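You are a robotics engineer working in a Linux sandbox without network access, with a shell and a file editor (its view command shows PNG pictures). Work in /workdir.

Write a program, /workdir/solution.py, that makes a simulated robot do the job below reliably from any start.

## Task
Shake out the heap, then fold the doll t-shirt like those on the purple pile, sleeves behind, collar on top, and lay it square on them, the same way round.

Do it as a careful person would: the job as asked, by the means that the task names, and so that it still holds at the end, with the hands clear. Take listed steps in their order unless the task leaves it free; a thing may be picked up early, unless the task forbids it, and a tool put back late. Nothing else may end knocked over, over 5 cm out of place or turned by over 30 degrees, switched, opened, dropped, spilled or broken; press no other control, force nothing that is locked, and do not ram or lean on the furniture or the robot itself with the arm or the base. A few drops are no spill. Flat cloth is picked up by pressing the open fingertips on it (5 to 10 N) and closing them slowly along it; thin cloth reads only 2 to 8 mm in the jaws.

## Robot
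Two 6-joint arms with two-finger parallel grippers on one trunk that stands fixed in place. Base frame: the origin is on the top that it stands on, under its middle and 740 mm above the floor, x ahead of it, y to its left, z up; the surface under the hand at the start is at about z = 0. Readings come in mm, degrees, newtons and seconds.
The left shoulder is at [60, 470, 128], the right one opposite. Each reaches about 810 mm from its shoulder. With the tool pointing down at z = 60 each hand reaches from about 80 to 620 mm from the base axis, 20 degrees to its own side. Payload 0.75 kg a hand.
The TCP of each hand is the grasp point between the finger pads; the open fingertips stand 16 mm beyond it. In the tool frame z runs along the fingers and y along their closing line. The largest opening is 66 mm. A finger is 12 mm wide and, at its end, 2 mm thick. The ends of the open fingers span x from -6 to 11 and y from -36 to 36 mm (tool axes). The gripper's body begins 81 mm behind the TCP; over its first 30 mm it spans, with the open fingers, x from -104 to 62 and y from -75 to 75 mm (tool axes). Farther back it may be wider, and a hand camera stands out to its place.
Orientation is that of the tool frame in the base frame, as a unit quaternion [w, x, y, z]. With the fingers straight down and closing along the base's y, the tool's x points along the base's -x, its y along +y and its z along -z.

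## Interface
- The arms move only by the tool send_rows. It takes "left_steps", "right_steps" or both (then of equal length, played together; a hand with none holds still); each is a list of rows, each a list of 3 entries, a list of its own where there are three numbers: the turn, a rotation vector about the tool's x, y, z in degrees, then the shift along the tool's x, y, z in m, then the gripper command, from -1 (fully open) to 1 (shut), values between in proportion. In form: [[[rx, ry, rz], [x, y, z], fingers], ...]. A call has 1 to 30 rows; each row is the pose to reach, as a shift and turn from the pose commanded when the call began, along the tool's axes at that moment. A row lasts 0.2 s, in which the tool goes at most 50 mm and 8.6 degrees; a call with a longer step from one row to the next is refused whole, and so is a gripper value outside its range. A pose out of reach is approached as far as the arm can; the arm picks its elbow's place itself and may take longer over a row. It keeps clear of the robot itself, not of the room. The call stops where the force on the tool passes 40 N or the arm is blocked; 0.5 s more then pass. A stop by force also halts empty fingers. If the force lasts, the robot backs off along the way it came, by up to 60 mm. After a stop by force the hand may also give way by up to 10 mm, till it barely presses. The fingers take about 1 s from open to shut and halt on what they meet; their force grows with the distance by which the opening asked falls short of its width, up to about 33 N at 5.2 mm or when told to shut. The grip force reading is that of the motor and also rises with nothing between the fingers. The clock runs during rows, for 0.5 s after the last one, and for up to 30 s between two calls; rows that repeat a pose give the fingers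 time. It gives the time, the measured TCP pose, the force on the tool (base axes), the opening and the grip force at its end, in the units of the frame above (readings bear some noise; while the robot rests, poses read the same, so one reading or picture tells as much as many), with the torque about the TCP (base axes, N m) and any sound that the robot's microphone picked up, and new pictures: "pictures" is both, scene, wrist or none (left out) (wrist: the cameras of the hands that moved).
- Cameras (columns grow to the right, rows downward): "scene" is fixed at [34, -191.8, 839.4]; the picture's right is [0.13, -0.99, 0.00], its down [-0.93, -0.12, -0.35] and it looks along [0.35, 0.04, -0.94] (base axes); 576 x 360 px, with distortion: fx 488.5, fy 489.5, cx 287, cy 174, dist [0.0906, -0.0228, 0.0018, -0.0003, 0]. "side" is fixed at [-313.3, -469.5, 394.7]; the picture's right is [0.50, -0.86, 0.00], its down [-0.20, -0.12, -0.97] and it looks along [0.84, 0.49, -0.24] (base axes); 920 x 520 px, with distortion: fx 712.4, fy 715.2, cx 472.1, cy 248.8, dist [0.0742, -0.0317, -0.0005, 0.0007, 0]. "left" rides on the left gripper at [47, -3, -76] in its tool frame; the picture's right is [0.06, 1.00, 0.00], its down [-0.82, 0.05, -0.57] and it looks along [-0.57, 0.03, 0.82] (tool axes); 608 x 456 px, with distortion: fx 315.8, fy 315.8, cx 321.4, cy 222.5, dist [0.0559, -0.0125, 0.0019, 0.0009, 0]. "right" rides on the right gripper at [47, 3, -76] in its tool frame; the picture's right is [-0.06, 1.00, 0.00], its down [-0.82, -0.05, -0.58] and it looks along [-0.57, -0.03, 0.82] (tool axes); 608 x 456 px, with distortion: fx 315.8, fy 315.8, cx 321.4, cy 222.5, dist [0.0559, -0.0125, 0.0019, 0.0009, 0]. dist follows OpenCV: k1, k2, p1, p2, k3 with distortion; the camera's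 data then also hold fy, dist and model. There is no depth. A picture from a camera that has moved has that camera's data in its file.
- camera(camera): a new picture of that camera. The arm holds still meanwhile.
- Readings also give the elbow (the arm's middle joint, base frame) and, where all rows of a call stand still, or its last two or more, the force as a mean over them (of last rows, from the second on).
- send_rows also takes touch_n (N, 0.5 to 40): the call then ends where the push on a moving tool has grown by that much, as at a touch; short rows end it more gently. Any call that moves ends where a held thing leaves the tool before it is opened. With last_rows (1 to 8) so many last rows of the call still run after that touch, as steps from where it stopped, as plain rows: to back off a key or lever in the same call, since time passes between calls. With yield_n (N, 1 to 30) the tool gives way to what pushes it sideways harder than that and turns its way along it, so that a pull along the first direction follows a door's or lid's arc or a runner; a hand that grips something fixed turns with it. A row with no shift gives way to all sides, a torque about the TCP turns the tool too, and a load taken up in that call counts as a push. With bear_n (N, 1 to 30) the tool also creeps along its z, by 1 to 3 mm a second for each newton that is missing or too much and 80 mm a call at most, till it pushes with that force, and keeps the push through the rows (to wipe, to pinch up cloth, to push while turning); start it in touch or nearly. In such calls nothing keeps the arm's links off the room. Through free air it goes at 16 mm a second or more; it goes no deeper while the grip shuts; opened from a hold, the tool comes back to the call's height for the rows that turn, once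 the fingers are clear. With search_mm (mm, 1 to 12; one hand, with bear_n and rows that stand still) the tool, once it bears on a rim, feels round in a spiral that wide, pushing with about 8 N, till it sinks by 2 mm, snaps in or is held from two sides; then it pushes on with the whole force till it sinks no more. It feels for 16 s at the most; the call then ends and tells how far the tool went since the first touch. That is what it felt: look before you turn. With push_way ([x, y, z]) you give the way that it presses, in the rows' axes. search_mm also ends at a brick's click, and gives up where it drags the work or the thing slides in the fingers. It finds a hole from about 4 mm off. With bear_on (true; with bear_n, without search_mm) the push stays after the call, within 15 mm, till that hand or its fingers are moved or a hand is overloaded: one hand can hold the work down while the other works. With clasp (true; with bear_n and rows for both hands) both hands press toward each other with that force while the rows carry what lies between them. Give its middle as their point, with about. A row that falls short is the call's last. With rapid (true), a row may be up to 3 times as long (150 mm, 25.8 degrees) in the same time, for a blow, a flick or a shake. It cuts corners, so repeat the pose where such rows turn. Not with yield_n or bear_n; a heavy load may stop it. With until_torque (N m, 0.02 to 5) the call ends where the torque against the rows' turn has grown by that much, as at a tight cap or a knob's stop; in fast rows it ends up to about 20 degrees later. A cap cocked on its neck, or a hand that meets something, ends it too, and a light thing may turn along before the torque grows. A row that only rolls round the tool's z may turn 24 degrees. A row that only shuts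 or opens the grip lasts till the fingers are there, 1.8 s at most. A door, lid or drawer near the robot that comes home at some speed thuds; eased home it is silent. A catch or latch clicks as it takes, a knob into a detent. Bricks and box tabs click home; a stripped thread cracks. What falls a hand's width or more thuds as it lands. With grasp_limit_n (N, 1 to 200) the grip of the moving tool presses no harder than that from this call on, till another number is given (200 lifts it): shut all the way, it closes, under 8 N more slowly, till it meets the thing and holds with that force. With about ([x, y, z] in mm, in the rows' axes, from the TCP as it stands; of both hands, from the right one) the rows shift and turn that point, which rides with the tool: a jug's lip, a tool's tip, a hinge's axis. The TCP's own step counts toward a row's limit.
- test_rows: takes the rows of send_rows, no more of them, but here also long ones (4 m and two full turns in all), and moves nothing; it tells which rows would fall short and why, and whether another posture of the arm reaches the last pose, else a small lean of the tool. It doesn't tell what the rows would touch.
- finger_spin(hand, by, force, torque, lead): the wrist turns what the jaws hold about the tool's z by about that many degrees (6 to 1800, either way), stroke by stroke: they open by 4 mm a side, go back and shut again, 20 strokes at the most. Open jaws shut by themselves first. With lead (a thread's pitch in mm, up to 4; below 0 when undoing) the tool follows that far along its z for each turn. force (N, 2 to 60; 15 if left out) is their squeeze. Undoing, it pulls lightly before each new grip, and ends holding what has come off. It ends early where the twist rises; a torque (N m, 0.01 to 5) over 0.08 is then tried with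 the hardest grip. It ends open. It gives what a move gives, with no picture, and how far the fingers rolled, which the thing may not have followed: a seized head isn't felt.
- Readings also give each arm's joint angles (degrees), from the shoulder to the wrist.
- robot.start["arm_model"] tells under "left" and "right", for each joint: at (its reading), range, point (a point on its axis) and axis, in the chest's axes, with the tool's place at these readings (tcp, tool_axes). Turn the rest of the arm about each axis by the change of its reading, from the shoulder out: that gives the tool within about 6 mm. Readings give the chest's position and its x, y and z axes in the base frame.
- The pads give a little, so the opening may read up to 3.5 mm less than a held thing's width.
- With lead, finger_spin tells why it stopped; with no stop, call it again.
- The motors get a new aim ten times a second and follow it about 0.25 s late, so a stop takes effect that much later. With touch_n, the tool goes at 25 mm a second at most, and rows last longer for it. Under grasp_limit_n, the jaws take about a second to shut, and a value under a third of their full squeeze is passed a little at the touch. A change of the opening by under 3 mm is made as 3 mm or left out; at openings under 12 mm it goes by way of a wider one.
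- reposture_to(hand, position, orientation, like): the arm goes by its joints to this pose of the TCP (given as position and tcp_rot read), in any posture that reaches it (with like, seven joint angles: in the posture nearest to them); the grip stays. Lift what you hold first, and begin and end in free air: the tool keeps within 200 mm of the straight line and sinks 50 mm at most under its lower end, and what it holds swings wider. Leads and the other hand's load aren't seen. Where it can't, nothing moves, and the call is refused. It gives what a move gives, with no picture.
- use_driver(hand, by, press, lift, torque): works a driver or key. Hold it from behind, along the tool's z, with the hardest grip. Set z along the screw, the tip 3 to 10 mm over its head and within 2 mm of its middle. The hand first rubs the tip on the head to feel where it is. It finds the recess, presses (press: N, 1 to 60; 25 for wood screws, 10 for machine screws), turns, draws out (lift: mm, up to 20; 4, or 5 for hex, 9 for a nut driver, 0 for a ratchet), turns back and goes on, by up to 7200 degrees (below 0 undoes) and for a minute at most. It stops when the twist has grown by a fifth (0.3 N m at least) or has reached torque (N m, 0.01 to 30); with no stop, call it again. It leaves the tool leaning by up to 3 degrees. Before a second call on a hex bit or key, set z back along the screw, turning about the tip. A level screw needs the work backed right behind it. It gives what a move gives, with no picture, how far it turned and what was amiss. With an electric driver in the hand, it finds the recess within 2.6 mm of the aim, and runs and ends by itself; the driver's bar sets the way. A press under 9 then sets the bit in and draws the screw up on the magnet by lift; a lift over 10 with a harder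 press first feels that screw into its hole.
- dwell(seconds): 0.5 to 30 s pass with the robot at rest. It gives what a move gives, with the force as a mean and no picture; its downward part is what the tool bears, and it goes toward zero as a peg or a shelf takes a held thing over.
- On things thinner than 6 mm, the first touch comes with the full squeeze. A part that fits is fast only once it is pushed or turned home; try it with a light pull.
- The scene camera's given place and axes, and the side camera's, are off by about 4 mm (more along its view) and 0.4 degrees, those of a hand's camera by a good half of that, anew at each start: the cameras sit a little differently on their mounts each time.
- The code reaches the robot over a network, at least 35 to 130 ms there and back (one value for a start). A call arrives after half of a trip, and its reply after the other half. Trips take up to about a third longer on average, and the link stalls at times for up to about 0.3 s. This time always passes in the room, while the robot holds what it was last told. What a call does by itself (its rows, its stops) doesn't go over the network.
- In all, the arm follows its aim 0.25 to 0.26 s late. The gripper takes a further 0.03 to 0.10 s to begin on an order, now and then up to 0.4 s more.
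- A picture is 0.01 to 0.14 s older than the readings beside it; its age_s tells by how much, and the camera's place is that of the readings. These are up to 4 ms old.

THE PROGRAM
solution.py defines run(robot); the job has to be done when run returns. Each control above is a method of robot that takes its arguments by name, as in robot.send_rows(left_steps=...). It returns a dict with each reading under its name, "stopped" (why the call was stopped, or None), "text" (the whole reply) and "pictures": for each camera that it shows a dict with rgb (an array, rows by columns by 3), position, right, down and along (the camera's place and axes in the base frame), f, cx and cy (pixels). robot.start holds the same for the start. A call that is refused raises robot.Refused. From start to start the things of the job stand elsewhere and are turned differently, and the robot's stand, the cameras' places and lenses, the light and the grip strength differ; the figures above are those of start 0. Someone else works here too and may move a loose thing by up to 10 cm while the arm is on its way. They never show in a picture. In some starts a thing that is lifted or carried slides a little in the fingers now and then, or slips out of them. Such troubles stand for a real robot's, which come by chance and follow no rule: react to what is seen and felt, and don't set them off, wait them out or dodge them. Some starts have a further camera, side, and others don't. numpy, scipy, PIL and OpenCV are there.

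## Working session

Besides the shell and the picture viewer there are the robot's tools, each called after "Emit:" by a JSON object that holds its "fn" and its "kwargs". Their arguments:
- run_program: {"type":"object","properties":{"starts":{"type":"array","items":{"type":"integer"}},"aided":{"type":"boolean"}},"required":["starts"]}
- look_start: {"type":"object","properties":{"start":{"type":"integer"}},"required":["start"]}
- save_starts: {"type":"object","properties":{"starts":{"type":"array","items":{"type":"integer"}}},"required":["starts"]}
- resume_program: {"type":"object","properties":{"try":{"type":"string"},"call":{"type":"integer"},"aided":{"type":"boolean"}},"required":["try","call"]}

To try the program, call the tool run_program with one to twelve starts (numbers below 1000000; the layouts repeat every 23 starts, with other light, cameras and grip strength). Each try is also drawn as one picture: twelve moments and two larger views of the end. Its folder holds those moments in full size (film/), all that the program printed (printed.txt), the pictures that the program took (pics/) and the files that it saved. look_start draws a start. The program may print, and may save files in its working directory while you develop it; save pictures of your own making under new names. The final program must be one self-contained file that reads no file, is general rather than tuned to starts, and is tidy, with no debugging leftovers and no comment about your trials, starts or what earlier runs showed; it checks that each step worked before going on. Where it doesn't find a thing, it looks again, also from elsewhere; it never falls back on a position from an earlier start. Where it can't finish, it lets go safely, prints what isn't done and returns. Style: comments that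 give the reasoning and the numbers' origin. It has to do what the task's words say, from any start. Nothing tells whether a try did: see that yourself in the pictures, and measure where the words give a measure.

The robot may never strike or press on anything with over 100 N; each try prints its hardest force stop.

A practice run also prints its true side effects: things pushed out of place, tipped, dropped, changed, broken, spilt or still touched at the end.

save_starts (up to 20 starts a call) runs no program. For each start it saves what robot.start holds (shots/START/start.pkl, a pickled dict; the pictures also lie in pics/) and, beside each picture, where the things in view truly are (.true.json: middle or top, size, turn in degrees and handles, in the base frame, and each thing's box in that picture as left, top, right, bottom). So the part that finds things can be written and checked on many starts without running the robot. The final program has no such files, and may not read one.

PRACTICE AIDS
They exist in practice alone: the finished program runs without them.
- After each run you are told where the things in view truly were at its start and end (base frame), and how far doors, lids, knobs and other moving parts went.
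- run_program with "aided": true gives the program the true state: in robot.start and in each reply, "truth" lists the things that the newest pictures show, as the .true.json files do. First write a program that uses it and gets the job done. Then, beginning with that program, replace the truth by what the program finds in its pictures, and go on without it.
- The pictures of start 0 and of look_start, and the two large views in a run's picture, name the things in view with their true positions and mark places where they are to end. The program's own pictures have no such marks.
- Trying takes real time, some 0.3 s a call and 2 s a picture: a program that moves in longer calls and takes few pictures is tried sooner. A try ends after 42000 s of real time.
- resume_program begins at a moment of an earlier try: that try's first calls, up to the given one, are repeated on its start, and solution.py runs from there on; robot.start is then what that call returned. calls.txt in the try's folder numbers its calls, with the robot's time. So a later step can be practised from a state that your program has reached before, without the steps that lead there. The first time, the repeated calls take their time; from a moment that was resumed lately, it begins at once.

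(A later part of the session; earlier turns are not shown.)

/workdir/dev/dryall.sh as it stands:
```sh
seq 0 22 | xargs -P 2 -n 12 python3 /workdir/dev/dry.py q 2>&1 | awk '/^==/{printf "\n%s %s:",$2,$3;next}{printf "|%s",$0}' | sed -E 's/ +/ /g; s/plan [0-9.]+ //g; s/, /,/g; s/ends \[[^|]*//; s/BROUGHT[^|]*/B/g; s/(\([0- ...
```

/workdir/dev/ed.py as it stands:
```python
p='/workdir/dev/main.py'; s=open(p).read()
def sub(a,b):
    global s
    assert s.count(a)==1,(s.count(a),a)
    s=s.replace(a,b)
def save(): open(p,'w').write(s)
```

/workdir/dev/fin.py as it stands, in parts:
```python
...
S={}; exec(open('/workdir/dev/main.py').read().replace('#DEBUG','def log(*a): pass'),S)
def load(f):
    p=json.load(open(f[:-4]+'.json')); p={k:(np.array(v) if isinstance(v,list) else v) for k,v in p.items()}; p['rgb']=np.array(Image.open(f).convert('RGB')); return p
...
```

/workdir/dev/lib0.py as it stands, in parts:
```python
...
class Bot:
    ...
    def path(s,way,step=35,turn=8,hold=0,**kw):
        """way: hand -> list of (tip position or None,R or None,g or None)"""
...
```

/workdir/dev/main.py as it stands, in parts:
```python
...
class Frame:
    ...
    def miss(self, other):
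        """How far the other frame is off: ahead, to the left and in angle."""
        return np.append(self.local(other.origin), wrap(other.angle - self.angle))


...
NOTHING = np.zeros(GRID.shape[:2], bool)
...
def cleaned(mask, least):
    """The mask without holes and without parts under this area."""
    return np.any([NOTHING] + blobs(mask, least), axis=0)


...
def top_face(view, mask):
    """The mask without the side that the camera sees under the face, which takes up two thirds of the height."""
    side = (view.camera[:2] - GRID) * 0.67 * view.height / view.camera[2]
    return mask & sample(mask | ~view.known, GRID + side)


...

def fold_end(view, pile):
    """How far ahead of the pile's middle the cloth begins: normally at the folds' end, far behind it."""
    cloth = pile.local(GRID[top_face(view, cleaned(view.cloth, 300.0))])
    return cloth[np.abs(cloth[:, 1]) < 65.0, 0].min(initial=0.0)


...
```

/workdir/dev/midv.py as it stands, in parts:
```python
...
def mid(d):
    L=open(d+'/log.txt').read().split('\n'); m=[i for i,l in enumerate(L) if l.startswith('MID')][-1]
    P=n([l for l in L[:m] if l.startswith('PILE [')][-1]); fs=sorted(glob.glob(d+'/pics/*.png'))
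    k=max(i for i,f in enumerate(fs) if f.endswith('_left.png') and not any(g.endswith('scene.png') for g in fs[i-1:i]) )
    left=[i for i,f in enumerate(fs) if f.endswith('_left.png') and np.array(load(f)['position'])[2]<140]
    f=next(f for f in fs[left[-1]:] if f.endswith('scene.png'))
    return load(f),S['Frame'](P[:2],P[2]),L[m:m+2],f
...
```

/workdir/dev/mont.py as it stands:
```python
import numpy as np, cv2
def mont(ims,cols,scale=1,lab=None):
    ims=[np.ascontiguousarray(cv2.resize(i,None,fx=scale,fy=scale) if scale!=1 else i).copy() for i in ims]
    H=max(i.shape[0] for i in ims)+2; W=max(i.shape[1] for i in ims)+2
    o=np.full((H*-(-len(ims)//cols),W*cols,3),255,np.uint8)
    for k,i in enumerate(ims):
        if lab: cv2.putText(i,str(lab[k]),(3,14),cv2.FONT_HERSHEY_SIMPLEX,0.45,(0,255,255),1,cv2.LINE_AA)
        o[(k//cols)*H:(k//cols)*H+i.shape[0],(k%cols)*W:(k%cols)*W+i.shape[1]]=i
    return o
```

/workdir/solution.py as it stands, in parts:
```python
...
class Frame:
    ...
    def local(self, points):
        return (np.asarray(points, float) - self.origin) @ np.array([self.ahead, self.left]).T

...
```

```bash
cd /workdir && sed -n 900,1413p dev/main.py | head -270
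```

```text
    depth, pull = 36.0 if back else 28.0, LENGTH - shirt.length + 24.0 - back
    holder = Pose(at(frame.place([-depth, 0.0]), 10.0), frame.angle - 180.0, -31.0 * frame.ahead, 62.0)
    wiper = Pose(at(frame.place([32.0 - shirt.length, 0.0]), 10.0), frame.angle, 31.0 * frame.ahead, 62.0)
    ways = np.linspace(NIL, frame.ahead, int(max(back, pull) / 12.0) + 2)
    press_and_slide(arms, {'left': [holder.shifted(back * way) for way in ways],
                           'right': [wiper.shifted(-pull * way) for way in ways]})
    return frame.moved(back)


# ---------------------------------------------------------------- folding the sides behind
def tuck(arms, sight, shirt):
    """Fold an open side under, by two pinches on the crease, closed across it.

    The pinches rise inward to the top, where side and sleeve hang free, then sink outward, so that this flap trails
    and comes to lie underneath. They end just beyond where they began, which draws the body flat.
    """
    frame, side = shirt.frame, shirt.open_sides[0]
    out = side * frame.left
    # The sleeves reach 135 and 125 beyond the creases. The second lift is no higher, so that the first fold stays down.
    top = 145.0 if len(shirt.open_sides) == 2 else 125.0
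    # The pinches lie some 20 mm within the shoulder seam and the hem.
    spots = frame.place(np.column_stack([(-42.0, 18.0 - shirt.length), side * np.array(CREASES[side])]))
    grips = take(arms, sight, {hand: grasp_options(hand, sight.mask, spot, [frame.angle + 90.0], facing, 40.0)
                               for hand, spot, facing in zip(HANDS, spots, (frame.angle - 180.0, frame.angle))})
    log(' from', frame.local(grips['left'][:2]), frame.local(grips['right'][:2]))
    held = dict(arms.pose)
    # The hands draw 10 mm apart to keep the crease taut, and by what the shirt lacks of its length.
    taut = {hand: grips[hand][:2] + arms.offset[hand] + apart * frame.ahead
            for hand, apart in zip(HANDS, (5.0, -5.0 - max(0.0, LENGTH - shirt.length)))}

    def way(*stations):  # each tells how far out, how high, and how far the hands have rolled over with the fold
        return {hand: [pose.but(tip=at(taut[hand] + outward * out, z), lean=pose.lean - roll * out)
                       for outward, z, roll in stations] for hand, pose in held.items()}

    carry(arms, way((-30, 40, 0), (-0.9 * top, 0.85 * top, 10), (-top - 10, top, 25)), step=25)
    carry(arms, way((-0.8 * top, 0.85 * top, 30), (-40, 58, 40), (-8, 26, 45), (8, 17, 45)), step=20)
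    rep(arms, 'tucked')
    slip_off(arms, out)


# Where the strip lies for the last fold: along the robot's front, with room for the pile behind its hem, and with both
# hands in reach of its waist all the way over the pile.
RUNWAY = Frame((654.0, 11.0), 27.0)


def turn_strip(arms, shirt):
    """Slide the strip to the runway with a hand on each end; lifted, its folds would open."""
    frames = {part: shirt.frame.toward(RUNWAY, part) for part in np.linspace(0.0, 1.0, 22)}

    def way(ahead, apart, z, turn):
        return [Pose(at(frame.place([ahead + part * apart, 0.0]), z), frame.angle + turn, NIL, 30.0)
                for part, frame in frames.items()]

    # The hands press 60 mm from the ends, where the flaps lie under them, and draw 14 mm apart to keep it straight.
    press_and_slide(arms, {'left': way(-62.0, 7.0, 18.0, -90.0), 'right': way(-280.0, -7.0, 12.0, 90.0)})


def make_strip(arms, pile):
    """Look at the shirt and do what it needs next, till it lies on the runway with both sides folded behind."""
    guess, shakes, trouble = None, 0, 'it does not stay as it is laid'
    for _ in range(14):  # six rounds if all goes well
        try:
            if guess is None:
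                if shakes == 3:
                    break
                shake_out(arms, see_shirt(arms, pile), shakes > 0)
                guess, shakes = SPREAD, shakes + 1
            sight, shirt = see_lying(arms, pile, guess)
            guess, pleated = shirt.frame, shirt.length < LENGTH - 16.0  # more than ripples take up
            if shirt.misfit > 7.0:
                guess, trouble = None, 'it does not lie flat'
            elif len(shirt.open_sides) == 2 and (pleated or strayed(shirt)):
                guess = smooth(arms, shirt)
            elif not prints(sight.view.orange & sight.mask):
                guess, trouble = None, 'it does not lie face up'
            elif shirt.open_sides:
                tuck(arms, sight, shirt)
            elif (np.abs(RUNWAY.miss(shirt.frame)) > (25.0, 25.0, 6.0)).any():
                turn_strip(arms, shirt)
                guess = RUNWAY
            else:
                return sight, shirt
        except Halt as why:
            log('TROUBLE', why)
            trouble = why
            release(arms)
    raise Halt(trouble)


# ---------------------------------------------------------------- pushing the pile
# The open fingers push on one of the pile's sides: the fold, the right, the collar or the left. It then moves square
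# to that side and follows wide bends. Places are complex numbers here, and angles radians.
PUSH_WAYS = np.exp(1j * np.radians([0.0, 85.0, 180.0, -85.0]))  # the sides taper by 5 degrees toward the fold
PUSH_EDGES = np.array([82.0, 78.0, 87.0, 78.0])  # from the middle to where the fingers touch
PILE_RIM = np.array([a + 1j * b for a in (-80.0, 0.0, 80.0) for b in (-80.0, 0.0, 80.0)])
PUSH_PRICES = np.array([140.0, 120.0, 200.0, 120.0])  # in mm of way; the fingers can miss the collar's points
# In a bend the push has to act (radius of gyration)^2 / (bend's radius) off the middle: 42 mm at this radius. The
# fingers stand 35 mm to each side of the hand, which then goes 20 mm off the middle.
TIGHTEST, OFF_CENTRE = 190.0, 20.0
PUSH_HEIGHT = 7.0  # under the middle of the lowest shirt


def swept(spot, angle, shift, turn):
    """Where a steady motion, with its shift in the pile's own axes, takes the pile."""
    return spot + shift * np.sinc(turn / (2 * np.pi)) * np.exp(1j * (angle + turn / 2)), angle + turn


def pushed(pile, shift, turn):
    spot, angle = swept(complex(*pile.origin), np.radians(pile.angle), shift, turn)
    return Frame((spot.real, spot.imag), np.degrees(angle))


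def side_of(shift):
    return np.round(np.angle(shift) / (np.pi / 2)).astype(int) % 4


def push_price(shift, turn):
    """In mm of way. Bends count extra, and so does sideways drift, which the pile does not follow."""
    own = shift / PUSH_WAYS[side_of(shift)]
    bend = TIGHTEST * turn / np.maximum(own.real, 1.0)
    price = PUSH_PRICES[side_of(shift)] + own.real + 60.0 * bend ** 2 + 1.5 * own.imag ** 2
    return np.where(np.abs(bend) < 1.01, price, np.inf)


def hindrance(free, spot, angle, shift, turn):
    """A further price where pile or fingers come near something, or the hand has to work close to the wall."""
    def space(points):
        return sample(free, np.stack([points.real, points.imag], -1))

    parts = np.linspace(0.0, 1.0, 7)[:, None]
    spots, angles = swept(spot, angle, parts * shift, parts * turn)
    rim = space(spots + np.exp(1j * angles) * PILE_RIM[:, None, None]).min(0)
    side = side_of(shift)
    way = np.exp(1j * angles[0]) * PUSH_WAYS[side]
    fingers = spots[0] - way * (PUSH_EDGES[side] + 35.0 + np.array([[-40j], [40j]]))  # where they come down
    squeezes = (np.minimum(rim[[0, -1]].min(0), 18.0) - rim.min(0),  # the pile on its way
                8.0 - rim[-1],  # and at its end
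                12.0 - space(fingers).min(0),
                200.0 - np.abs(fingers.mean(0) - complex(*SHOULDER['right'][:2])))  # the hand by its own arm
    by_wall = np.maximum(0.0, SIDE_WALL + 100.0 - fingers.imag.mean(0))
    return 30.0 * np.maximum(squeezes, 0.0).sum(0) + 0.05 * by_wall ** 2


def plan_push(free, pile, goal, slack):
    """The first push (shift, turn) of the cheapest series of up to three that ends well within slack of the goal."""
    choices = np.meshgrid(range(4), np.geomspace(25.0, 320.0, 16), np.linspace(-1.0, 1.0, 9))
    side, length, bend = (a.ravel() for a in choices)
    shift, turn = PUSH_WAYS[side] * length, bend * length / TIGHTEST
    start, end = ((complex(*frame.origin), np.radians(frame.angle)) for frame in (pile, goal))
    # The first push is one of these or none, the last one of these or a small miss, and the middle one joins the two.
    misses = np.array([a.ravel() for a in np.meshgrid(*[np.linspace(-0.5, 0.5, 5)] * 3)])
    firsts = np.append(push_price(shift, turn) + hindrance(free, *start, shift, turn), 0.0)
    squares = (misses ** 2).sum(0)
    lasts = np.append(push_price(shift, turn) + hindrance(free, *swept(*end, -shift, -turn), shift, turn),
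                      np.where(squares < 0.4, 300.0 * squares, np.inf))
    misses *= np.array(slack)[:, None]
    a, alpha = swept(*start, np.append(shift, 0.0), np.append(turn, 0.0))
    b, beta = swept(*end, np.append(-shift, misses[0] + 1j * misses[1]), np.append(-turn, np.radians(misses[2])))
    middle_turn = beta - alpha[:, None]
    middle = (b - a[:, None]) / swept(0.0, alpha[:, None], 1.0, middle_turn)[0]
    prices = firsts[:, None] + push_price(middle, middle_turn) + lasts
    i, j = np.unravel_index(np.argsort(prices, axis=None)[:6000], prices.shape)  # worth checking for room
    prices = prices[i, j] + hindrance(free, a[i], alpha[i], middle[i, j], middle_turn[i, j])
    i, j = i[prices.argmin()], j[prices.argmin()]
    log('  plan', prices.min(), [(int(side_of(s)), int(abs(s)), int(np.degrees(t))) for s, t in ([(shift[i], turn[i])] if i < len(shift) else []) + [(middle[i, j], middle_turn[i, j])] + ([(shift[j], turn[j])] if j < len(shift) else [])])
    return (shift[i], turn[i]) if i < len(shift) else (middle[i, j], middle_turn[i, j])


def pusher(pile, side, bend, gap, flip):
    """The right hand at a side of the pile, touching it or this gap away.

    Tilted by 10 degrees, the fingers' faces stand upright, so that they meet all its shirts and wedge under none. By
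    the wall the hand has to lean over the pile instead, and then stands farther off.
    """
    angle = pile.angle + np.degrees(np.angle(PUSH_WAYS[side]))
    way = Frame(pile.origin, angle)
    for tilt in np.arange(10.0, -31.0, -2.5):
        stand_off = gap and max(gap + 0.5 * min(tilt, 0.0), 24.0 - 0.3 * tilt)
        back = PUSH_EDGES[side] + stand_off + (11.0 if flip % 360 else 6.0)  # the fingertips' faces, as specified
        pose = Pose(at(way.place([-back, -OFF_CENTRE * bend]), PUSH_HEIGHT), angle + flip, tilt * way.ahead, WIDEST)
        if room('right', pose) > 4 and strain('right', pose) == 0:
            break
    return pose


def push(arms, pile, shift, turn, look):
    """One push on a pile of this look. False where the hand has no room, came down on the pile or was stopped."""
    top = look.face + 18.0  # just over its highest bulge
    side, bend = int(side_of(shift)), np.clip(TIGHTEST * turn / abs(shift), -1.0, 1.0)
    parts = np.linspace(0.0, 1.0, int(max(abs(shift) / 20.0, abs(np.degrees(turn)) / 4.0)) + 2)
    frames = [pushed(pile, part * shift, part * turn) for part in parts]

    def way(flip):  # the pile's place is seen within 20 mm, and its shirts lie up to 15 apart
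        return [pusher(frames[0], side, bend, 38.0, flip)] + [pusher(each, side, bend, 0.0, flip) for each in frames]

    def awkwardness(flip):  # the hand may face the pile or away from it
        poses = way(flip)
        twist = max(abs(pose.yaw - radial('right', pose.tip)) for pose in poses)
        upright = sum(10.0 - pose.lean @ unit(pose.yaw - flip) for pose in (poses[0], poses[-1]))
        return 0.1 * twist + 5.0 * max(0.0, twist - 145.0) + 3.0 * max(0.0, -room('right', poses[0])) + upright

    flip = min((0.0, 180.0, -180.0), key=awkwardness)
    first, *poses = way(flip)
    if room('right', first.raised(top)) < -5.0:  # the hand's model is that much on the safe side
        return False
    if not arms.attempt({'right': [first.raised(top + 45.0), first.raised(top)]}):
        return False
    done = arms.attempt({'right': [first.raised(arms.lag('right')[2] + 2.0)]}, step=20)
    done = done and arms.measured('right').tip[2] < 20.0  # beside the lowest shirt
    log(' down', arms.measured('right').tip - first.tip)
    # The arm sinks by some 5 mm once it moves sideways, and sags and trails differently along the way. Its friction
    # changes sides as the joints reverse, so only a part of each new lag is taken up.
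    trim = at(NIL, arms.lag('right')[2] + 7.0)
    for leg in np.array_split(np.arange(len(poses)), len(poses) // 4 + 1):
        done = done and arms.attempt({'right': [poses[k].but(tip=poses[k].tip + trim) for k in leg]}, step=25)
        trim += [0.4, 0.4, 0.7] * (arms.lag('right') - trim)
        trim[2] = max(trim[2], 0.0)  # a hand that stays higher than it is told rests on something
        log('  e', arms.measured('right').tip - poses[leg[-1]].tip, np.linalg.norm(arms.reading['right_contact_force']))
    log('   tilt', first.lean @ unit(first.yaw - flip), 'flip', flip)
    last = arms.pose['right']
    clear = last.shifted(-np.clip(room('right', last), 8.0, 18.0) * unit(last.yaw - flip))
    return arms.attempt({'right': [clear, clear.raised(top + 30.0)]}, step=30) and done


def bring(arms, pile, look, goal, slack, taken=NOTHING):
    """Push the pile, round the cells that are taken, till it is seen within slack (ahead, left, angle) of the goal."""
    x, y = GRID[..., 0], GRID[..., 1]
    free = depth_map(~(taken | (y < SIDE_WALL) | (x > BACK_WALL) | (np.hypot(x, y) < MAST_FOOT)
                       | (np.linalg.norm(GRID - SHOULDER['right'][:2], axis=-1) < BASE_PLATE)))
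    offset, twist = arms.offset['right'], 0.0  # from the pile as it is seen to the pile as the hand meets it
    for patience in (1.0, 1.0, 1.0, 1.0, 1.2, 1.4, 1.6, 1.8, 2.0):  # a small miss can take three pushes to mend
        if np.linalg.norm(goal.miss(pile) / slack) < patience:
            log('BROUGHT', patience, goal.miss(pile), arms.reading['time'])
            return pile
        shift, turn = plan_push(free, pile, goal, slack)
        done = push(arms, Frame(pile.origin + offset, pile.angle + twist), shift, turn, look)
        aim = pushed(pile, shift, turn)
        pile = see_pile(arms, look, aim if done else pile.toward(aim, 0.5), around(taken))
        log('  off', aim.miss(pile), 'with', offset, twist)
        if done:  # what this push fell short by is allowed for in the next
            way = unit(aim.angle + np.degrees(np.angle(shift)))
            offset = offset + np.clip(0.7 * (aim.origin - pile.origin) @ way, -8.0, 8.0) * way
            twist += np.clip(0.6 * wrap(aim.angle - pile.angle), -4.0, 4.0)
    raise Halt('the pile could not be pushed into place')


# ---------------------------------------------------------------- the last fold, onto the pile
WAIST = -182.0  # the last crease: a folded shirt's length from the collar, and the fold's round
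FOLD_END = -75.0  # where the pinches end on the pile; the fold bulges 15 beyond them


def waist_marks(view, frame, side):
    """From a place on the waist, how far ahead the print begins and how far left a side's edge is; NaN if unseen."""
    near = (np.abs(frame.local(GRID)) < 125.0).all(-1)
    mark, cloth = (frame.local(GRID[cleaned(mask & near, 150.0)]) for mask in (view.orange, view.cloth))
    band = side * cloth[np.abs(cloth[:, 0]) < 12.0, 1]
    return np.array([mark[:, 0].min() if len(mark) else np.nan, side * band.max() if len(band) else np.nan])


def take_waist(arms, sight, shirt):
    """Pinch body and flap near both ends of the last crease. Returns the waist's frame and the places held in it."""
    rough, sides = shirt.frame.moved(WAIST), dict(zip(HANDS, (1, -1)))
    print_ends, edges = zip(*(waist_marks(sight.view, rough, side) for side in sides.values()))
    # The print is a nearer and surer mark than the collar. It ends 8 short of the crease.
    waist = rough.moved(np.clip(print_ends[0] - 8.0, -30.0, 30.0), np.mean(edges))
    half = max(np.ptp(edges) / 2, 68.0)  # less would crowd the hands
    # Near the edges the crease stays straight, but much nearer the flaps slip out. The hands are so close together
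    # that they lean apart. They then touch with their fingers' corners, and gather the cloth 3 mm off their middles.
    insets, tilts = {'left': 28.0, 'right': 22.0}, {'left': range(30, 46, 5), 'right': range(-35, -19, 5)}
    spots = {hand: waist.place(sides[hand] * np.array([3.3, half - insets[hand]])) for hand in HANDS}
```

```bash
cd /workdir && sed -n 1170,1413p dev/main.py; cat dev/midv.py; cat dev/mk.py
```

```text
    grasps = choose({hand: grasp_options(hand, sight.mask, spot, [waist.angle], waist.angle - 90.0, 52.0, tilts[hand])
                     for hand, spot in spots.items()}, 28.0)
    aims = touch(arms, sight, grasps, 8.0)
    # A crease that is 10 mm askew turns the hem half by 10 degrees, and a leaning hand is off by up to 20 mm. While
    # its fingertips press, the cloth is known to be level with them, and its camera tells within 3 mm where they are.
    unsure = dict(aims)
    for tries_left in (3, 2, 1, 0):
        for hand in list(unsure):
            picture, tip, side = arms.picture(hand), arms.measured(hand).tip, sides[hand]
            from_tip = waist_marks(View(picture, tip[2]), Frame(tip[:2], waist.angle), side)
            place = waist_marks(sight.view, waist, side) - from_tip
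            miss = waist.local(spots[hand]) - place
            log(' gauge', hand, 'at', place, 'offset', waist.local(tip[:2]) - place, 'was', Frame(NIL, waist.angle).local(arms.offset[hand]), tip[2])
            if not np.linalg.norm(miss) < 45.0:
                raise Halt('the shirt is no longer where it was seen')
            arms.offset[hand] = tip[:2] - waist.place(place)
            if tries_left and (np.abs(miss) > (2.5, 5.0)).any():  # the joints' play adds to each correction
                aims[hand] = unsure[hand] = aims[hand].shifted(0.85 * (spots[hand] - waist.place(place)))
            else:
                del unsure[hand]
        if unsure:
            step_over(arms, unsure)
    grips = gather(arms, aims, {hand: -5.0 * side * waist.left for hand, side in sides.items()})
    log(' band', -np.ptp(edges) / 2, np.ptp(edges) / 2, 'grips', waist.local(grips['left'][:2]), waist.local(grips['right'][:2]), 'mid', np.mean(edges), 'z', grips['left'][2], grips['right'][2], 'closed', [waist.local(arms.measured(hand).tip[:2] - arms.offset[hand]) for hand in HANDS])
    # The gathered cloth is in the hands' middles now. 5 mm outward each takes up the ripples and makes the crease taut.
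    # On four plies a hand should read 6 high.
    return waist, {hand: at(waist.local(grip[:2]) + sides[hand] * np.array([-3.3, 5.0]), grip[2] - 6.0)
                   for hand, grip in grips.items()}


def taken_along(view, pile):
    """Where the pile's top shirt lies, which the trailing cloth may have slid back by up to 45 mm.

    Its fold, 86 behind its middle, shows behind the hands, and after 15 mm so does the whole width of its print. The
    cloth leads its collar, 150 from there, so a print that is off to one side means that it has turned about that.
    """
    slid = np.clip(fold_end(view, pile) + 86.0, -45.0, 0.0)
    mark = pile.local(GRID[cleaned(view.orange, 150.0)])
    across = mark[mark[:, 0] < -80.0, 1]
    aside = (across.min() + across.max()) / 2 if slid < -15.0 and len(across) and np.ptp(across) > 80.0 else 0.0
    log('MID', slid, 'print', *((across.min(), across.max()) if len(across) else ()), 'aside', aside)
    return Frame(pile.place([slid, 0.57 * aside]), pile.angle - np.degrees(aside / 150.0))


def halve_onto(arms, waist, grips, pile):
    """Lift the strip at the waist and draw it over the pile: the hem half trails underneath, the collar half on top.

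    Returns where it is laid.
    """
    held = dict(arms.pose)

    def station(part, z, most=0.0, swing=0.0, goal=pile):
        # The hands come into line with the pile by half way, so that the cloth has time to follow. They roll back by
        # at most so much, as the mast allows, to lay the pinched ridge down.
        ahead, left, angle = goal.miss(waist)
        astray = max(0.0, 1.0 - 2.0 * part)
        now = Frame(goal.place([ahead + part * (FOLD_END - ahead), astray * left]), goal.angle + astray * angle + swing)
        turn = Frame(NIL, now.angle - waist.angle)
        poses = {}
        for hand, pose in held.items():
            tip = at(now.place(grips[hand][:2]) + arms.offset[hand], z + grips[hand][2])
            rolled = [eased(hand, Pose(tip, pose.yaw + turn.angle, turn.place(pose.lean) + roll * now.ahead, 0.0))
                      for roll in np.arange(most, -25.0, -4.0)]
            fitting = (option for option in rolled if room(hand, option) > 16 and strain(hand, option) == 0)
            poses[hand] = next(fitting, rolled[-1])
        return poses

    def go(*stations):
        carry(arms, arms.allowing(together(*stations)), step=22)
        log('  at', [(arms.measured(hand).tip - stations[-1][hand].tip, arms.width(hand)) for hand in HANDS])

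    # The hands stay low till the hem half has turned over, as its side folds would spring open if it hung free. Then
    # they rise, so that the hem is drawn up over the pile's edge rather than against it. Each leg takes up the lag.
    carry(arms, together(station(0.04, 48.0)), step=22)
    go(station(0.22, 81.0))
    go(station(0.45, 90.0))
    snap(arms)
    go(station(0.62, 100.0))
    go(station(0.78, 106.0))
    snap(arms)
    go(station(0.87, 94.0, 4.0), station(0.94, 70.0, 8.0))
    picture, aside = arms.picture('scene'), ~footprint(pile, 90.0)
    goal = taken_along(View(picture, PILE.face, hidden=aside), pile)
    truths(arms, ' rel', pile)
    # The collar shows too. Over the last 20 mm the hands turn the crease so as to bring it about half way to the
    # middle, but by no more than 8 degrees, which keeps the fold's corners within 10 mm of the pile's.
    view = View(picture, PILE.face + 12.0, hidden=aside)
    collar, misfit = fit_near([(view.cloth, view.known, COLLAR)], pile.moved(105.0), 35.0, 12.0)
    swing = np.clip(0.8 * np.degrees(pile.miss(collar)[1] / WAIST), -8.0, 8.0) if misfit < 5.0 else 0.0
    log('STEER', pile.miss(collar), misfit, swing)
    truths(arms, 'HELD')
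    go(station(1.0, 56.0, 8.0, swing, goal))
    log(' force', np.array(arms.reading['left_contact_force']), np.array(arms.reading['left_joint angles']))
    rep(arms, 'dragged')
    log(' roll', [round(p.lean @ pile.ahead) for p in arms.pose.values()], 'ends', [pile.local(arms.measured(hand).tip[:2] - arms.offset[hand]) for hand in HANDS])
    snap(arms)
    let_go(arms, {hand: -0.7 * goal.ahead for hand in HANDS})
    return goal


def draw_back(arms, pile, former):
    """Slide a shirt that was lost on its way off the pile, by its yoke, till it is within 90 mm of its former place."""
    for _ in range(3):
        cloth = GRID[see_shirt(arms, pile.moved(-60.0)).mask]  # its collar may have come as far as the pile's
        ahead = former.local(cloth)[:, 0]
        log('DRAW', ahead.max())
        if ahead.max() > -90.0:
            return
        spots = np.linspace(cloth[ahead > ahead.max() - 100.0].mean(0), former.place([-110.0, 0.0]), 16)
        heights = np.interp(pile.local(spots)[:, 0] - FOLDED_HALF[0], (0.0, 60.0), (STACK_FACE, 18.0))  # down its side
        way = [Pose(at(spot, z), former.angle - 90.0, NIL, 30.0) for spot, z in zip(spots, heights)]
        press_and_slide(arms, {'left': way})


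def lay_on(arms, sight, shirt, pile):
    """Halve the strip onto the pile. If a pinch fails or slips, the waist is taken again, halved by then or not."""
    for _ in range(3):
        try:
            return halve_onto(arms, *take_waist(arms, sight, shirt), pile)
        except Halt as why:
            log('TROUBLE', why)
            trouble = why
        release(arms)
        draw_back(arms, pile, shirt.frame)
        sight, shirt = see_lying(arms, pile, shirt.frame)
    raise trouble


# ---------------------------------------------------------------- squaring the pile
COLLAR_END = 85.0  # where a folded shirt's collar belongs, from its middle
SHOULDERS, YOKE = -28.0, -52.0  # from the collar to the packet's corners, and to just under the neckline


def top_left(pile, collar):
    """How far left of the pile's middle the new shirt lies at its shoulders."""
    return pile.local(collar.place([SHOULDERS, 0.0]))[1]


def best_left(pile, look, collar):
    """Where it lies best: in the middle, unless a side fold has unrolled.

    Whether that is the right one at the shoulder or the left one at the hem, the collar half belongs farther left by
    half as much, up to 10 mm. Only what stands out 5 mm beyond the pile's side can be told from the pile.
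    """
    across = look.rim[look.rim[:, 0] > -10.0, 1]
    beyond = {side: (side * across).max() - FOLDED_HALF[1] for side in (1, -1)}
    unrolled = [out - side * top_left(pile, collar) for side, out in beyond.items() if out > 5.0]
    return np.clip(max(unrolled, default=0.0) / 2, 0.0, 10.0)


def swing_top(arms, pile, off):
    """Swing the collar half about the fold, by the yoke. Under 4 N its sleeves follow, and the pile stays."""
    pivot = pile.place([FOLD_END, 0.0])
    spot = np.array([COLLAR_END + YOKE - FOLD_END, off - 12.0 * np.sign(off)])  # on the leading side, to pull it
    # Arm and cloth trail by 8 mm. More than 12 degrees would put the fold out of square by more than is gained.
    swing = np.clip(-np.degrees((off + 8.0 * np.sign(off)) / (COLLAR_END + SHOULDERS - FOLD_END)), -12.0, 12.0)
    frames = [Frame(pivot, pile.angle + part * swing) for part in (0, 0, 0, 0, 0.25, 0.5, 0.75, 1, 1)]
    way = [Pose(at(frame.place(spot) + arms.offset['right'], STACK_FACE + 2.0), frame.angle, NIL, 60.0)
           for frame in frames]
    press_and_slide(arms, {'right': way}, 4.0)


def centre_top(arms, pile):
    """Swing the new shirt till its shoulders lie over the pile's. Returns what see_top does."""
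    pile, look, collar = see_top(arms, pile)
    off = top_left(pile, collar) - best_left(pile, look, collar) if collar else 0.0
    log('OVER', off)
    if abs(off) < 7.0:  # about as well as it can be seen and swung
        return pile, look, collar
    swing_top(arms, pile, off)
    return see_top(arms, pile)


def line_up_folds(arms, pile, look, before):
    """The upper shirts may have slid back on the lowest one, whose fold they then hide. A push on the folds to 15 mm
    beyond where the pile lay before meets all three. Returns the pile's new place."""
    shift = max(pile.miss(before)[0], 0.0) + 15.0
    log('SLID', shift - 15.0)
    push(arms, Frame(pile.origin + arms.offset['right'], pile.angle), complex(shift), 0.0, look)
    return see_pile(arms, look, pile)


def flaws(pile, look, collar):
    """What is seen to be amiss with the laid shirt, by the 25 mm that the task allows."""
    if collar is None:
        return ['the collar is not seen to lie flat on top']
    ahead, left, _ = pile.miss(collar)
    checks = {'the collar is off the middle': abs(left) > 25.0,
              "the collar is not at the pile's edge": abs(ahead - COLLAR_END) > 25.0,
              'the shirt overhangs the pile': (np.abs(look.rim) > FOLDED_HALF + 25.0).any()}
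    return [flaw for flaw, found in checks.items() if found]


def clear_of_arm(place):
    """This place of the pile or, if the new shirt might touch the right arm's base there, one a little farther out."""
    out = place.origin - SHOULDER['right'][:2]
    lack = BASE_PLATE + 108.0 - np.linalg.norm(out)  # the fold lies 95 from the middle, and a push may end 13 off
    return Frame(place.origin + max(0.0, lack) * unit(heading(out)), place.angle)


# ---------------------------------------------------------------- the job
def stack(arms, sight, shirt, home):
    """Fetch the pile and halve the strip onto it. Returns the pile's place and look, and what is amiss."""
    # The pile's collar end comes to lie 25 behind the hem. The hands make up for the slack as they draw the strip.
    stage = shirt.frame.moved(-shirt.length - 25.0 - FOLDED_HALF[0])
    fetched = bring(arms, home, PILE, stage, (22.0, 16.0, 8.0), sight.mask)
    pile, look, collar = centre_top(arms, lay_on(arms, sight, shirt, fetched))
    amiss, pile = flaws(pile, look, collar), line_up_folds(arms, pile, look, fetched)
    if amiss:  # it may take a second swing, or what stood out was the lowest shirt
        pile, look, collar = centre_top(arms, pile)
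        amiss = flaws(pile, look, collar)
    return pile, look, amiss


def run(robot):
    arms, amiss = Arms(robot), []
    undone = 'the shirt is not folded'
    try:
        for hand in HANDS:
            bend_elbow(arms, hand)
        pile = see_pile(arms, PILE)
        sight, shirt = make_strip(arms, pile)
        snap(arms)
        home = see_pile(arms, PILE, pile, around(sight.mask))
        undone = 'the pile is not back in its place'
        try:
            pile, look, amiss = stack(arms, sight, shirt, home)
            taken = NOTHING
        except Halt as why:  # the pile goes back all the same
            log('HALT', why)
            amiss, look, taken = [f'the shirt is not laid square on the pile, as {why}'], PILE, sight.mask
            release(arms)
            pile = see_pile(arms, look, hidden=around(taken))
        # This slack leaves all its shirts well within the 50 mm and 30 degrees that they may end off.
        bring(arms, pile, look, clear_of_arm(home), (18.0, 20.0, 10.0), taken)
        park(arms, aloft=True)
        snap(arms, 'scene')
        truths(arms, 'END')
        snap(arms)
    except (Halt, robot.Refused) as why:
        amiss.append(f'{undone}, as {why}')
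        log('HALT', why)
        release(arms)
    print('Not done: ' + '; '.join(amiss) if amiss else 'The shirt lies folded on the pile.')
"""the picture taken before the last leg of the halving, rectified in the pile's frame"""
import sys,glob,re,numpy as np,cv2
sys.path.insert(0,'/workdir/dev')
from fin import load,rect,S
from mont import mont
n=lambda s:[float(x) for x in re.findall(r'-?\d+\.?\d*',s)]
def mid(d):
    L=open(d+'/log.txt').read().split('\n'); m=[i for i,l in enumerate(L) if l.startswith('MID')][-1]
    P=n([l for l in L[:m] if l.startswith('PILE [')][-1]); fs=sorted(glob.glob(d+'/pics/*.png'))
    k=max(i for i,f in enumerate(fs) if f.endswith('_left.png') and not any(g.endswith('scene.png') for g in fs[i-1:i]) )
    left=[i for i,f in enumerate(fs) if f.endswith('_left.png') and np.array(load(f)['position'])[2]<140]
    f=next(f for f in fs[left[-1]:] if f.endswith('scene.png'))
    return load(f),S['Frame'](P[:2],P[2]),L[m:m+2],f
if __name__=='__main__':
    ims=[];lab=[]
    for d in sorted(glob.glob(f'/workdir/runs/{sys.argv[1]}_start*')):
        p,fr,l,f=mid(d); ims.append((255*(rect(p,fr.moved(-20),33.,170,1.0)/255.)**.7).astype(np.uint8)); lab.append(d.split('start')[1]+' '+l[0][:9]+' '+str(n(l[1])[:3]))
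    cv2.imwrite('/workdir/view/a.png',mont(ims,4,1,lab))
import sys,re,ast
s=open('/workdir/dev/main.py').read()
if sys.argv[1]=='dev': s=s.replace('#DEBUG\n',open('/workdir/dev/dbg2.py').read())
else: s=''.join(l for l in s.replace('\n#DEBUG\n','').splitlines(True) if not re.match(r'\s*(log|rep|snap|audit|note|truths)\(',l))
for extra in sys.argv[2:]: s+='\n\n'+open(f'/workdir/dev/{extra}.py').read()
ast.parse(s); open('/workdir/solution.py','w').write(s); print(len(s.splitlines()),'lines')
```

```bash
cd /workdir && python3 dev/mk.py final && cp solution.py dev/final_062.py && cat > dev/sliver.py <<'EOF'
import sys,glob,re,numpy as np,cv2
sys.path.insert(0,'/workdir/dev')
from midv import mid,n
from fin import S
GRID=S['GRID']
for d in sorted(glob.glob(f'/workdir/runs/{sys.argv[1]}_start*')):
    p,pile,l,f=mid(d)
    v=S['View'](p,33.,hidden=~S['footprint'](pile,90.))
    old=S['fold_end'](v,pile)+86
    loc=pile.local(GRID); band=np.abs(loc[...,1])<65
    out=[]
    for name,m in (('cloth',v.cloth),('orange',v.orange)):
        mm=cv2.morphologyEx(m.astype(np.uint8),cv2.MORPH_OPEN,np.ones((2,2),np.uint8))>0
        a=loc[S['top_face'](v,mm)&band][:,0]
        out.append((name,round(np.sort(a)[min(8,len(a)-1)]+86) if len(a) else None))
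    print(d.split('start')[1],'old',round(old),out,l[1][:70])
EOF
python3 dev/sliver.py 062; awk 'length>120' solution.py | wc -l
```

```text
1362 lines
13 old -2 [('cloth', 3), ('orange', 7)]   true rel [([-4, -6, -1]), ([ 5, -6, -0])]
134 old 1 [('cloth', 5), ('orange', 10)]   true rel [([-5, -5,  0]), ([ 2, -7,  0])]
21 old -2 [('cloth', 3), ('orange', 3)]   true rel [([-3,  5,  0]), ([3, 4, 0])]
222 old -4 [('cloth', 2), ('orange', 4)]   true rel [([-3,  3,  1]), ([ 5, -0, -0])]
252 old -12 [('cloth', -8), ('orange', -7)]   true rel [([-13,  -1,  -4]), ([-2, -2, -1])]
256 old -9 [('cloth', -6), ('orange', -6)]   true rel [([-7, 10,  3]), ([ 7, 10,  0])]
303 old -1 [('cloth', 2), ('orange', 17)]   true rel [([5, 2, 1]), ([ 9, -2,  2])]
312 old 0 [('cloth', 6), ('orange', 10)]   true rel [([-3,  3,  0]), ([3, 3, 1])]
313 old -27 [('cloth', -23), ('orange', -22)]   true rel [([-29,   6,   0]), ([-3,  4,  0])]
319 old 4 [('cloth', 9), ('orange', 34)]   true rel [([ -7, -10,  -1]), ([  0, -11,  -1])]
321 old 34 [('cloth', -2), ('orange', 1)]   true rel [([-19,  -0,  -2]), ([-10,  -2,  -1])]
322 old 15 [('cloth', -25), ('orange', -24)]   true rel [([-27,  13,  -6]), ([7, 9, 0])]
0
```

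```bash
cd /workdir && cat > dev/sliver2.py <<'EOF'
import sys,glob,re,numpy as np,cv2
sys.path.insert(0,'/workdir/dev')
from fin import S,load
GRID=S['GRID']
fs=sorted(glob.glob('/workdir/runs/062_start*/pics/*_scene.png'))
bad=0
area=(GRID[...,0]>100)&(GRID[...,0]<420)&(GRID[...,1]>-380)&(GRID[...,1]<-50)
for f in fs:
    v=S['View'](load(f),33.)
    near=S['depth_map'](S['cleaned'](v.cloth,300.))>-12
    o=cv2.morphologyEx(v.orange.astype(np.uint8),cv2.MORPH_OPEN,np.ones((2,2),np.uint8))>0
    c=cv2.morphologyEx(v.cloth.astype(np.uint8),cv2.MORPH_OPEN,np.ones((2,2),np.uint8))>0
    a,b,r=(o&~near&area).sum(),(c&~near&area).sum(),(v.orange&~near&area).sum()
    if a or b or r: print(f[14:],a,b,r)
print(len(fs))
EOF
python3 dev/sliver2.py
```

```text
062_start321/pics/137_scene.png 43 242 43
062_start322/pics/120_scene.png 75 197 76
210
```

```bash
cd /workdir && python3 - <<'EOF'
exec(open('/workdir/dev/ed.py').read())
sub('''def fold_end(view, pile):
    """How far ahead of the pile's middle the cloth begins: normally at the folds' end, far behind it."""
    cloth = pile.local(GRID[top_face(view, cleaned(view.cloth, 300.0))])''','''def fold_end(view, pile, slivers=NOTHING):
    """How far ahead of the pile's middle the cloth begins: normally at the folds' end, far behind it."""
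    cloth = pile.local(GRID[top_face(view, cleaned(view.cloth, 300.0) | slivers)])''')
sub('''    slid = np.clip(fold_end(view, pile) + 86.0, -45.0, 0.0)
''','''    # The left hand may hide all but a sliver of the fold, which counts where it has the print's unmistakable colour.
    slid = np.clip(fold_end(view, pile, view.orange) + 86.0, -45.0, 0.0)
''')
save()
EOF
python3 dev/mk.py dev && sh dev/dryall.sh 2>&1 | tail -5; python3 dev/mk.py final; awk 'length>120' solution.py | wc -l; cp dev/main.py dev/main_063.py; cp solution.py dev/final_063.py
cat > dev/sliver3.py <<'EOF'
import sys,glob,re,numpy as np,cv2
sys.path.insert(0,'/workdir/dev')
from midv import mid,n
S={}; exec(open('/workdir/solution.py').read(),S)
for d in sorted(glob.glob(f'/workdir/runs/{sys.argv[1]}_start*')):
    p,pile,l,f=mid(d); pile=S['Frame'](pile.origin,pile.angle)
    v=S['View'](p,33.,hidden=~S['footprint'](pile,90.))
    print(d.split('start')[1],pile.miss(S['taken_along'](v,pile)).round(),l[1][:70])
EOF
python3 dev/sliver3.py 062
```

```text
1453 lines
7 229:|(1,134,22)|(1,135,-27)|B|roll 3,8 |(3,128,16)|(3,138,-7)|B|The shirt lies folded on the pile.
8 248:|(2,97,7)|(1,273,39)|B|NEAR 15.3 487 -41 -5  507 -130 18|roll 7,8 |(3,82,6)|(3,229,-48)|B|The shirt lies folded on the pile.
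9 217:|(1,115,26)|(1,137,-25)|B|roll 4,8 |(3,241,-6)|B|The shirt lies folded on the pile.
10 235:|STRAIN left 20.9 281 12 209 -0.3 -2 4|STRAIN left 31.0 274 26 211 -0.3 -4 8|STRAIN left 42.1 267 41 214 -0.3 -6 12|(2,115,17)|(1,280,33)|B|roll 0,6 |(3,115,17)|(3,248,-69)|B|The shirt lies folded on the pile.
11 237:|(2,115,17)|(1,270,32)|B|roll 8,4 |(3,115,26)|(3,239,-62)|B
1363 lines
0
13 [-2. -0.  0.]   true rel [([-4, -6, -1]), ([ 5, -6, -0])]
134 [0. 0. 0.]   true rel [([-5, -5,  0]), ([ 2, -7,  0])]
21 [-2.  0.  0.]   true rel [([-3,  5,  0]), ([3, 4, 0])]
222 [-4. -0.  0.]   true rel [([-3,  3,  1]), ([ 5, -0, -0])]
252 [-12.  -0.   0.]   true rel [([-13,  -1,  -4]), ([-2, -2, -1])]
256 [-9. -0.  0.]   true rel [([-7, 10,  3]), ([ 7, 10,  0])]
303 [-1.  0.  0.]   true rel [([5, 2, 1]), ([ 9, -2,  2])]
312 [-0.  0.  0.]   true rel [([-3,  3,  0]), ([3, 3, 1])]
313 [-27.   0.   0.]   true rel [([-29,   6,   0]), ([-3,  4,  0])]
319 [0. 0. 0.]   true rel [([ -7, -10,  -1]), ([  0, -11,  -1])]
321 [-5.  0.  0.]   true rel [([-19,  -0,  -2]), ([-10,  -2,  -1])]
322 [-28.   0.   0.]   true rel [([-27,  13,  -6]), ([7, 9, 0])]
```

```bash
cd /workdir && cat dev/dryall.sh; ls /tmp/dry* 2>/dev/null | head; grep -c -E "^\s*(log|rep|snap|audit|note|truths)\(" solution.py; head -20 solution.py
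```

```text
seq 0 22 | xargs -P 2 -n 12 python3 /workdir/dev/dry.py q 2>&1 | awk '/^==/{printf "\n%s %s:",$2,$3;next}{printf "|%s",$0}' | sed -E 's/ +/ /g; s/plan [0-9.]+ //g; s/, /,/g; s/ends \[[^|]*//; s/BROUGHT[^|]*/B/g; s/(\([0-9],[0-9-]+,[0-9-]+\)),\([^]]*\]/\1/g; s/[][]//g; s/\| /|/g' | cut -c1-260
0
"""Shake out a doll t-shirt, fold it like those on the pile and lay it square on them.

The heap is lifted by its sleeves, shaken, laid face up and smoothed. Both sides are tucked under, which leaves a strip
with the sleeves behind. The strip is then lifted at its waist and drawn over the pile, which halves it, collar on top.
Folds in this cloth spring open unless two hands lead them, and the left hand cannot reach the pile's place, so the
pile is pushed to the strip for that step and pushed back afterwards.

Lengths are in mm and angles in degrees, in the base frame, unless a comment says otherwise.
"""
from collections import namedtuple
from contextlib import suppress

import cv2
import numpy as np
from scipy.spatial.transform import Rotation as Rot


class Halt(Exception):
    """A step did not work."""
```

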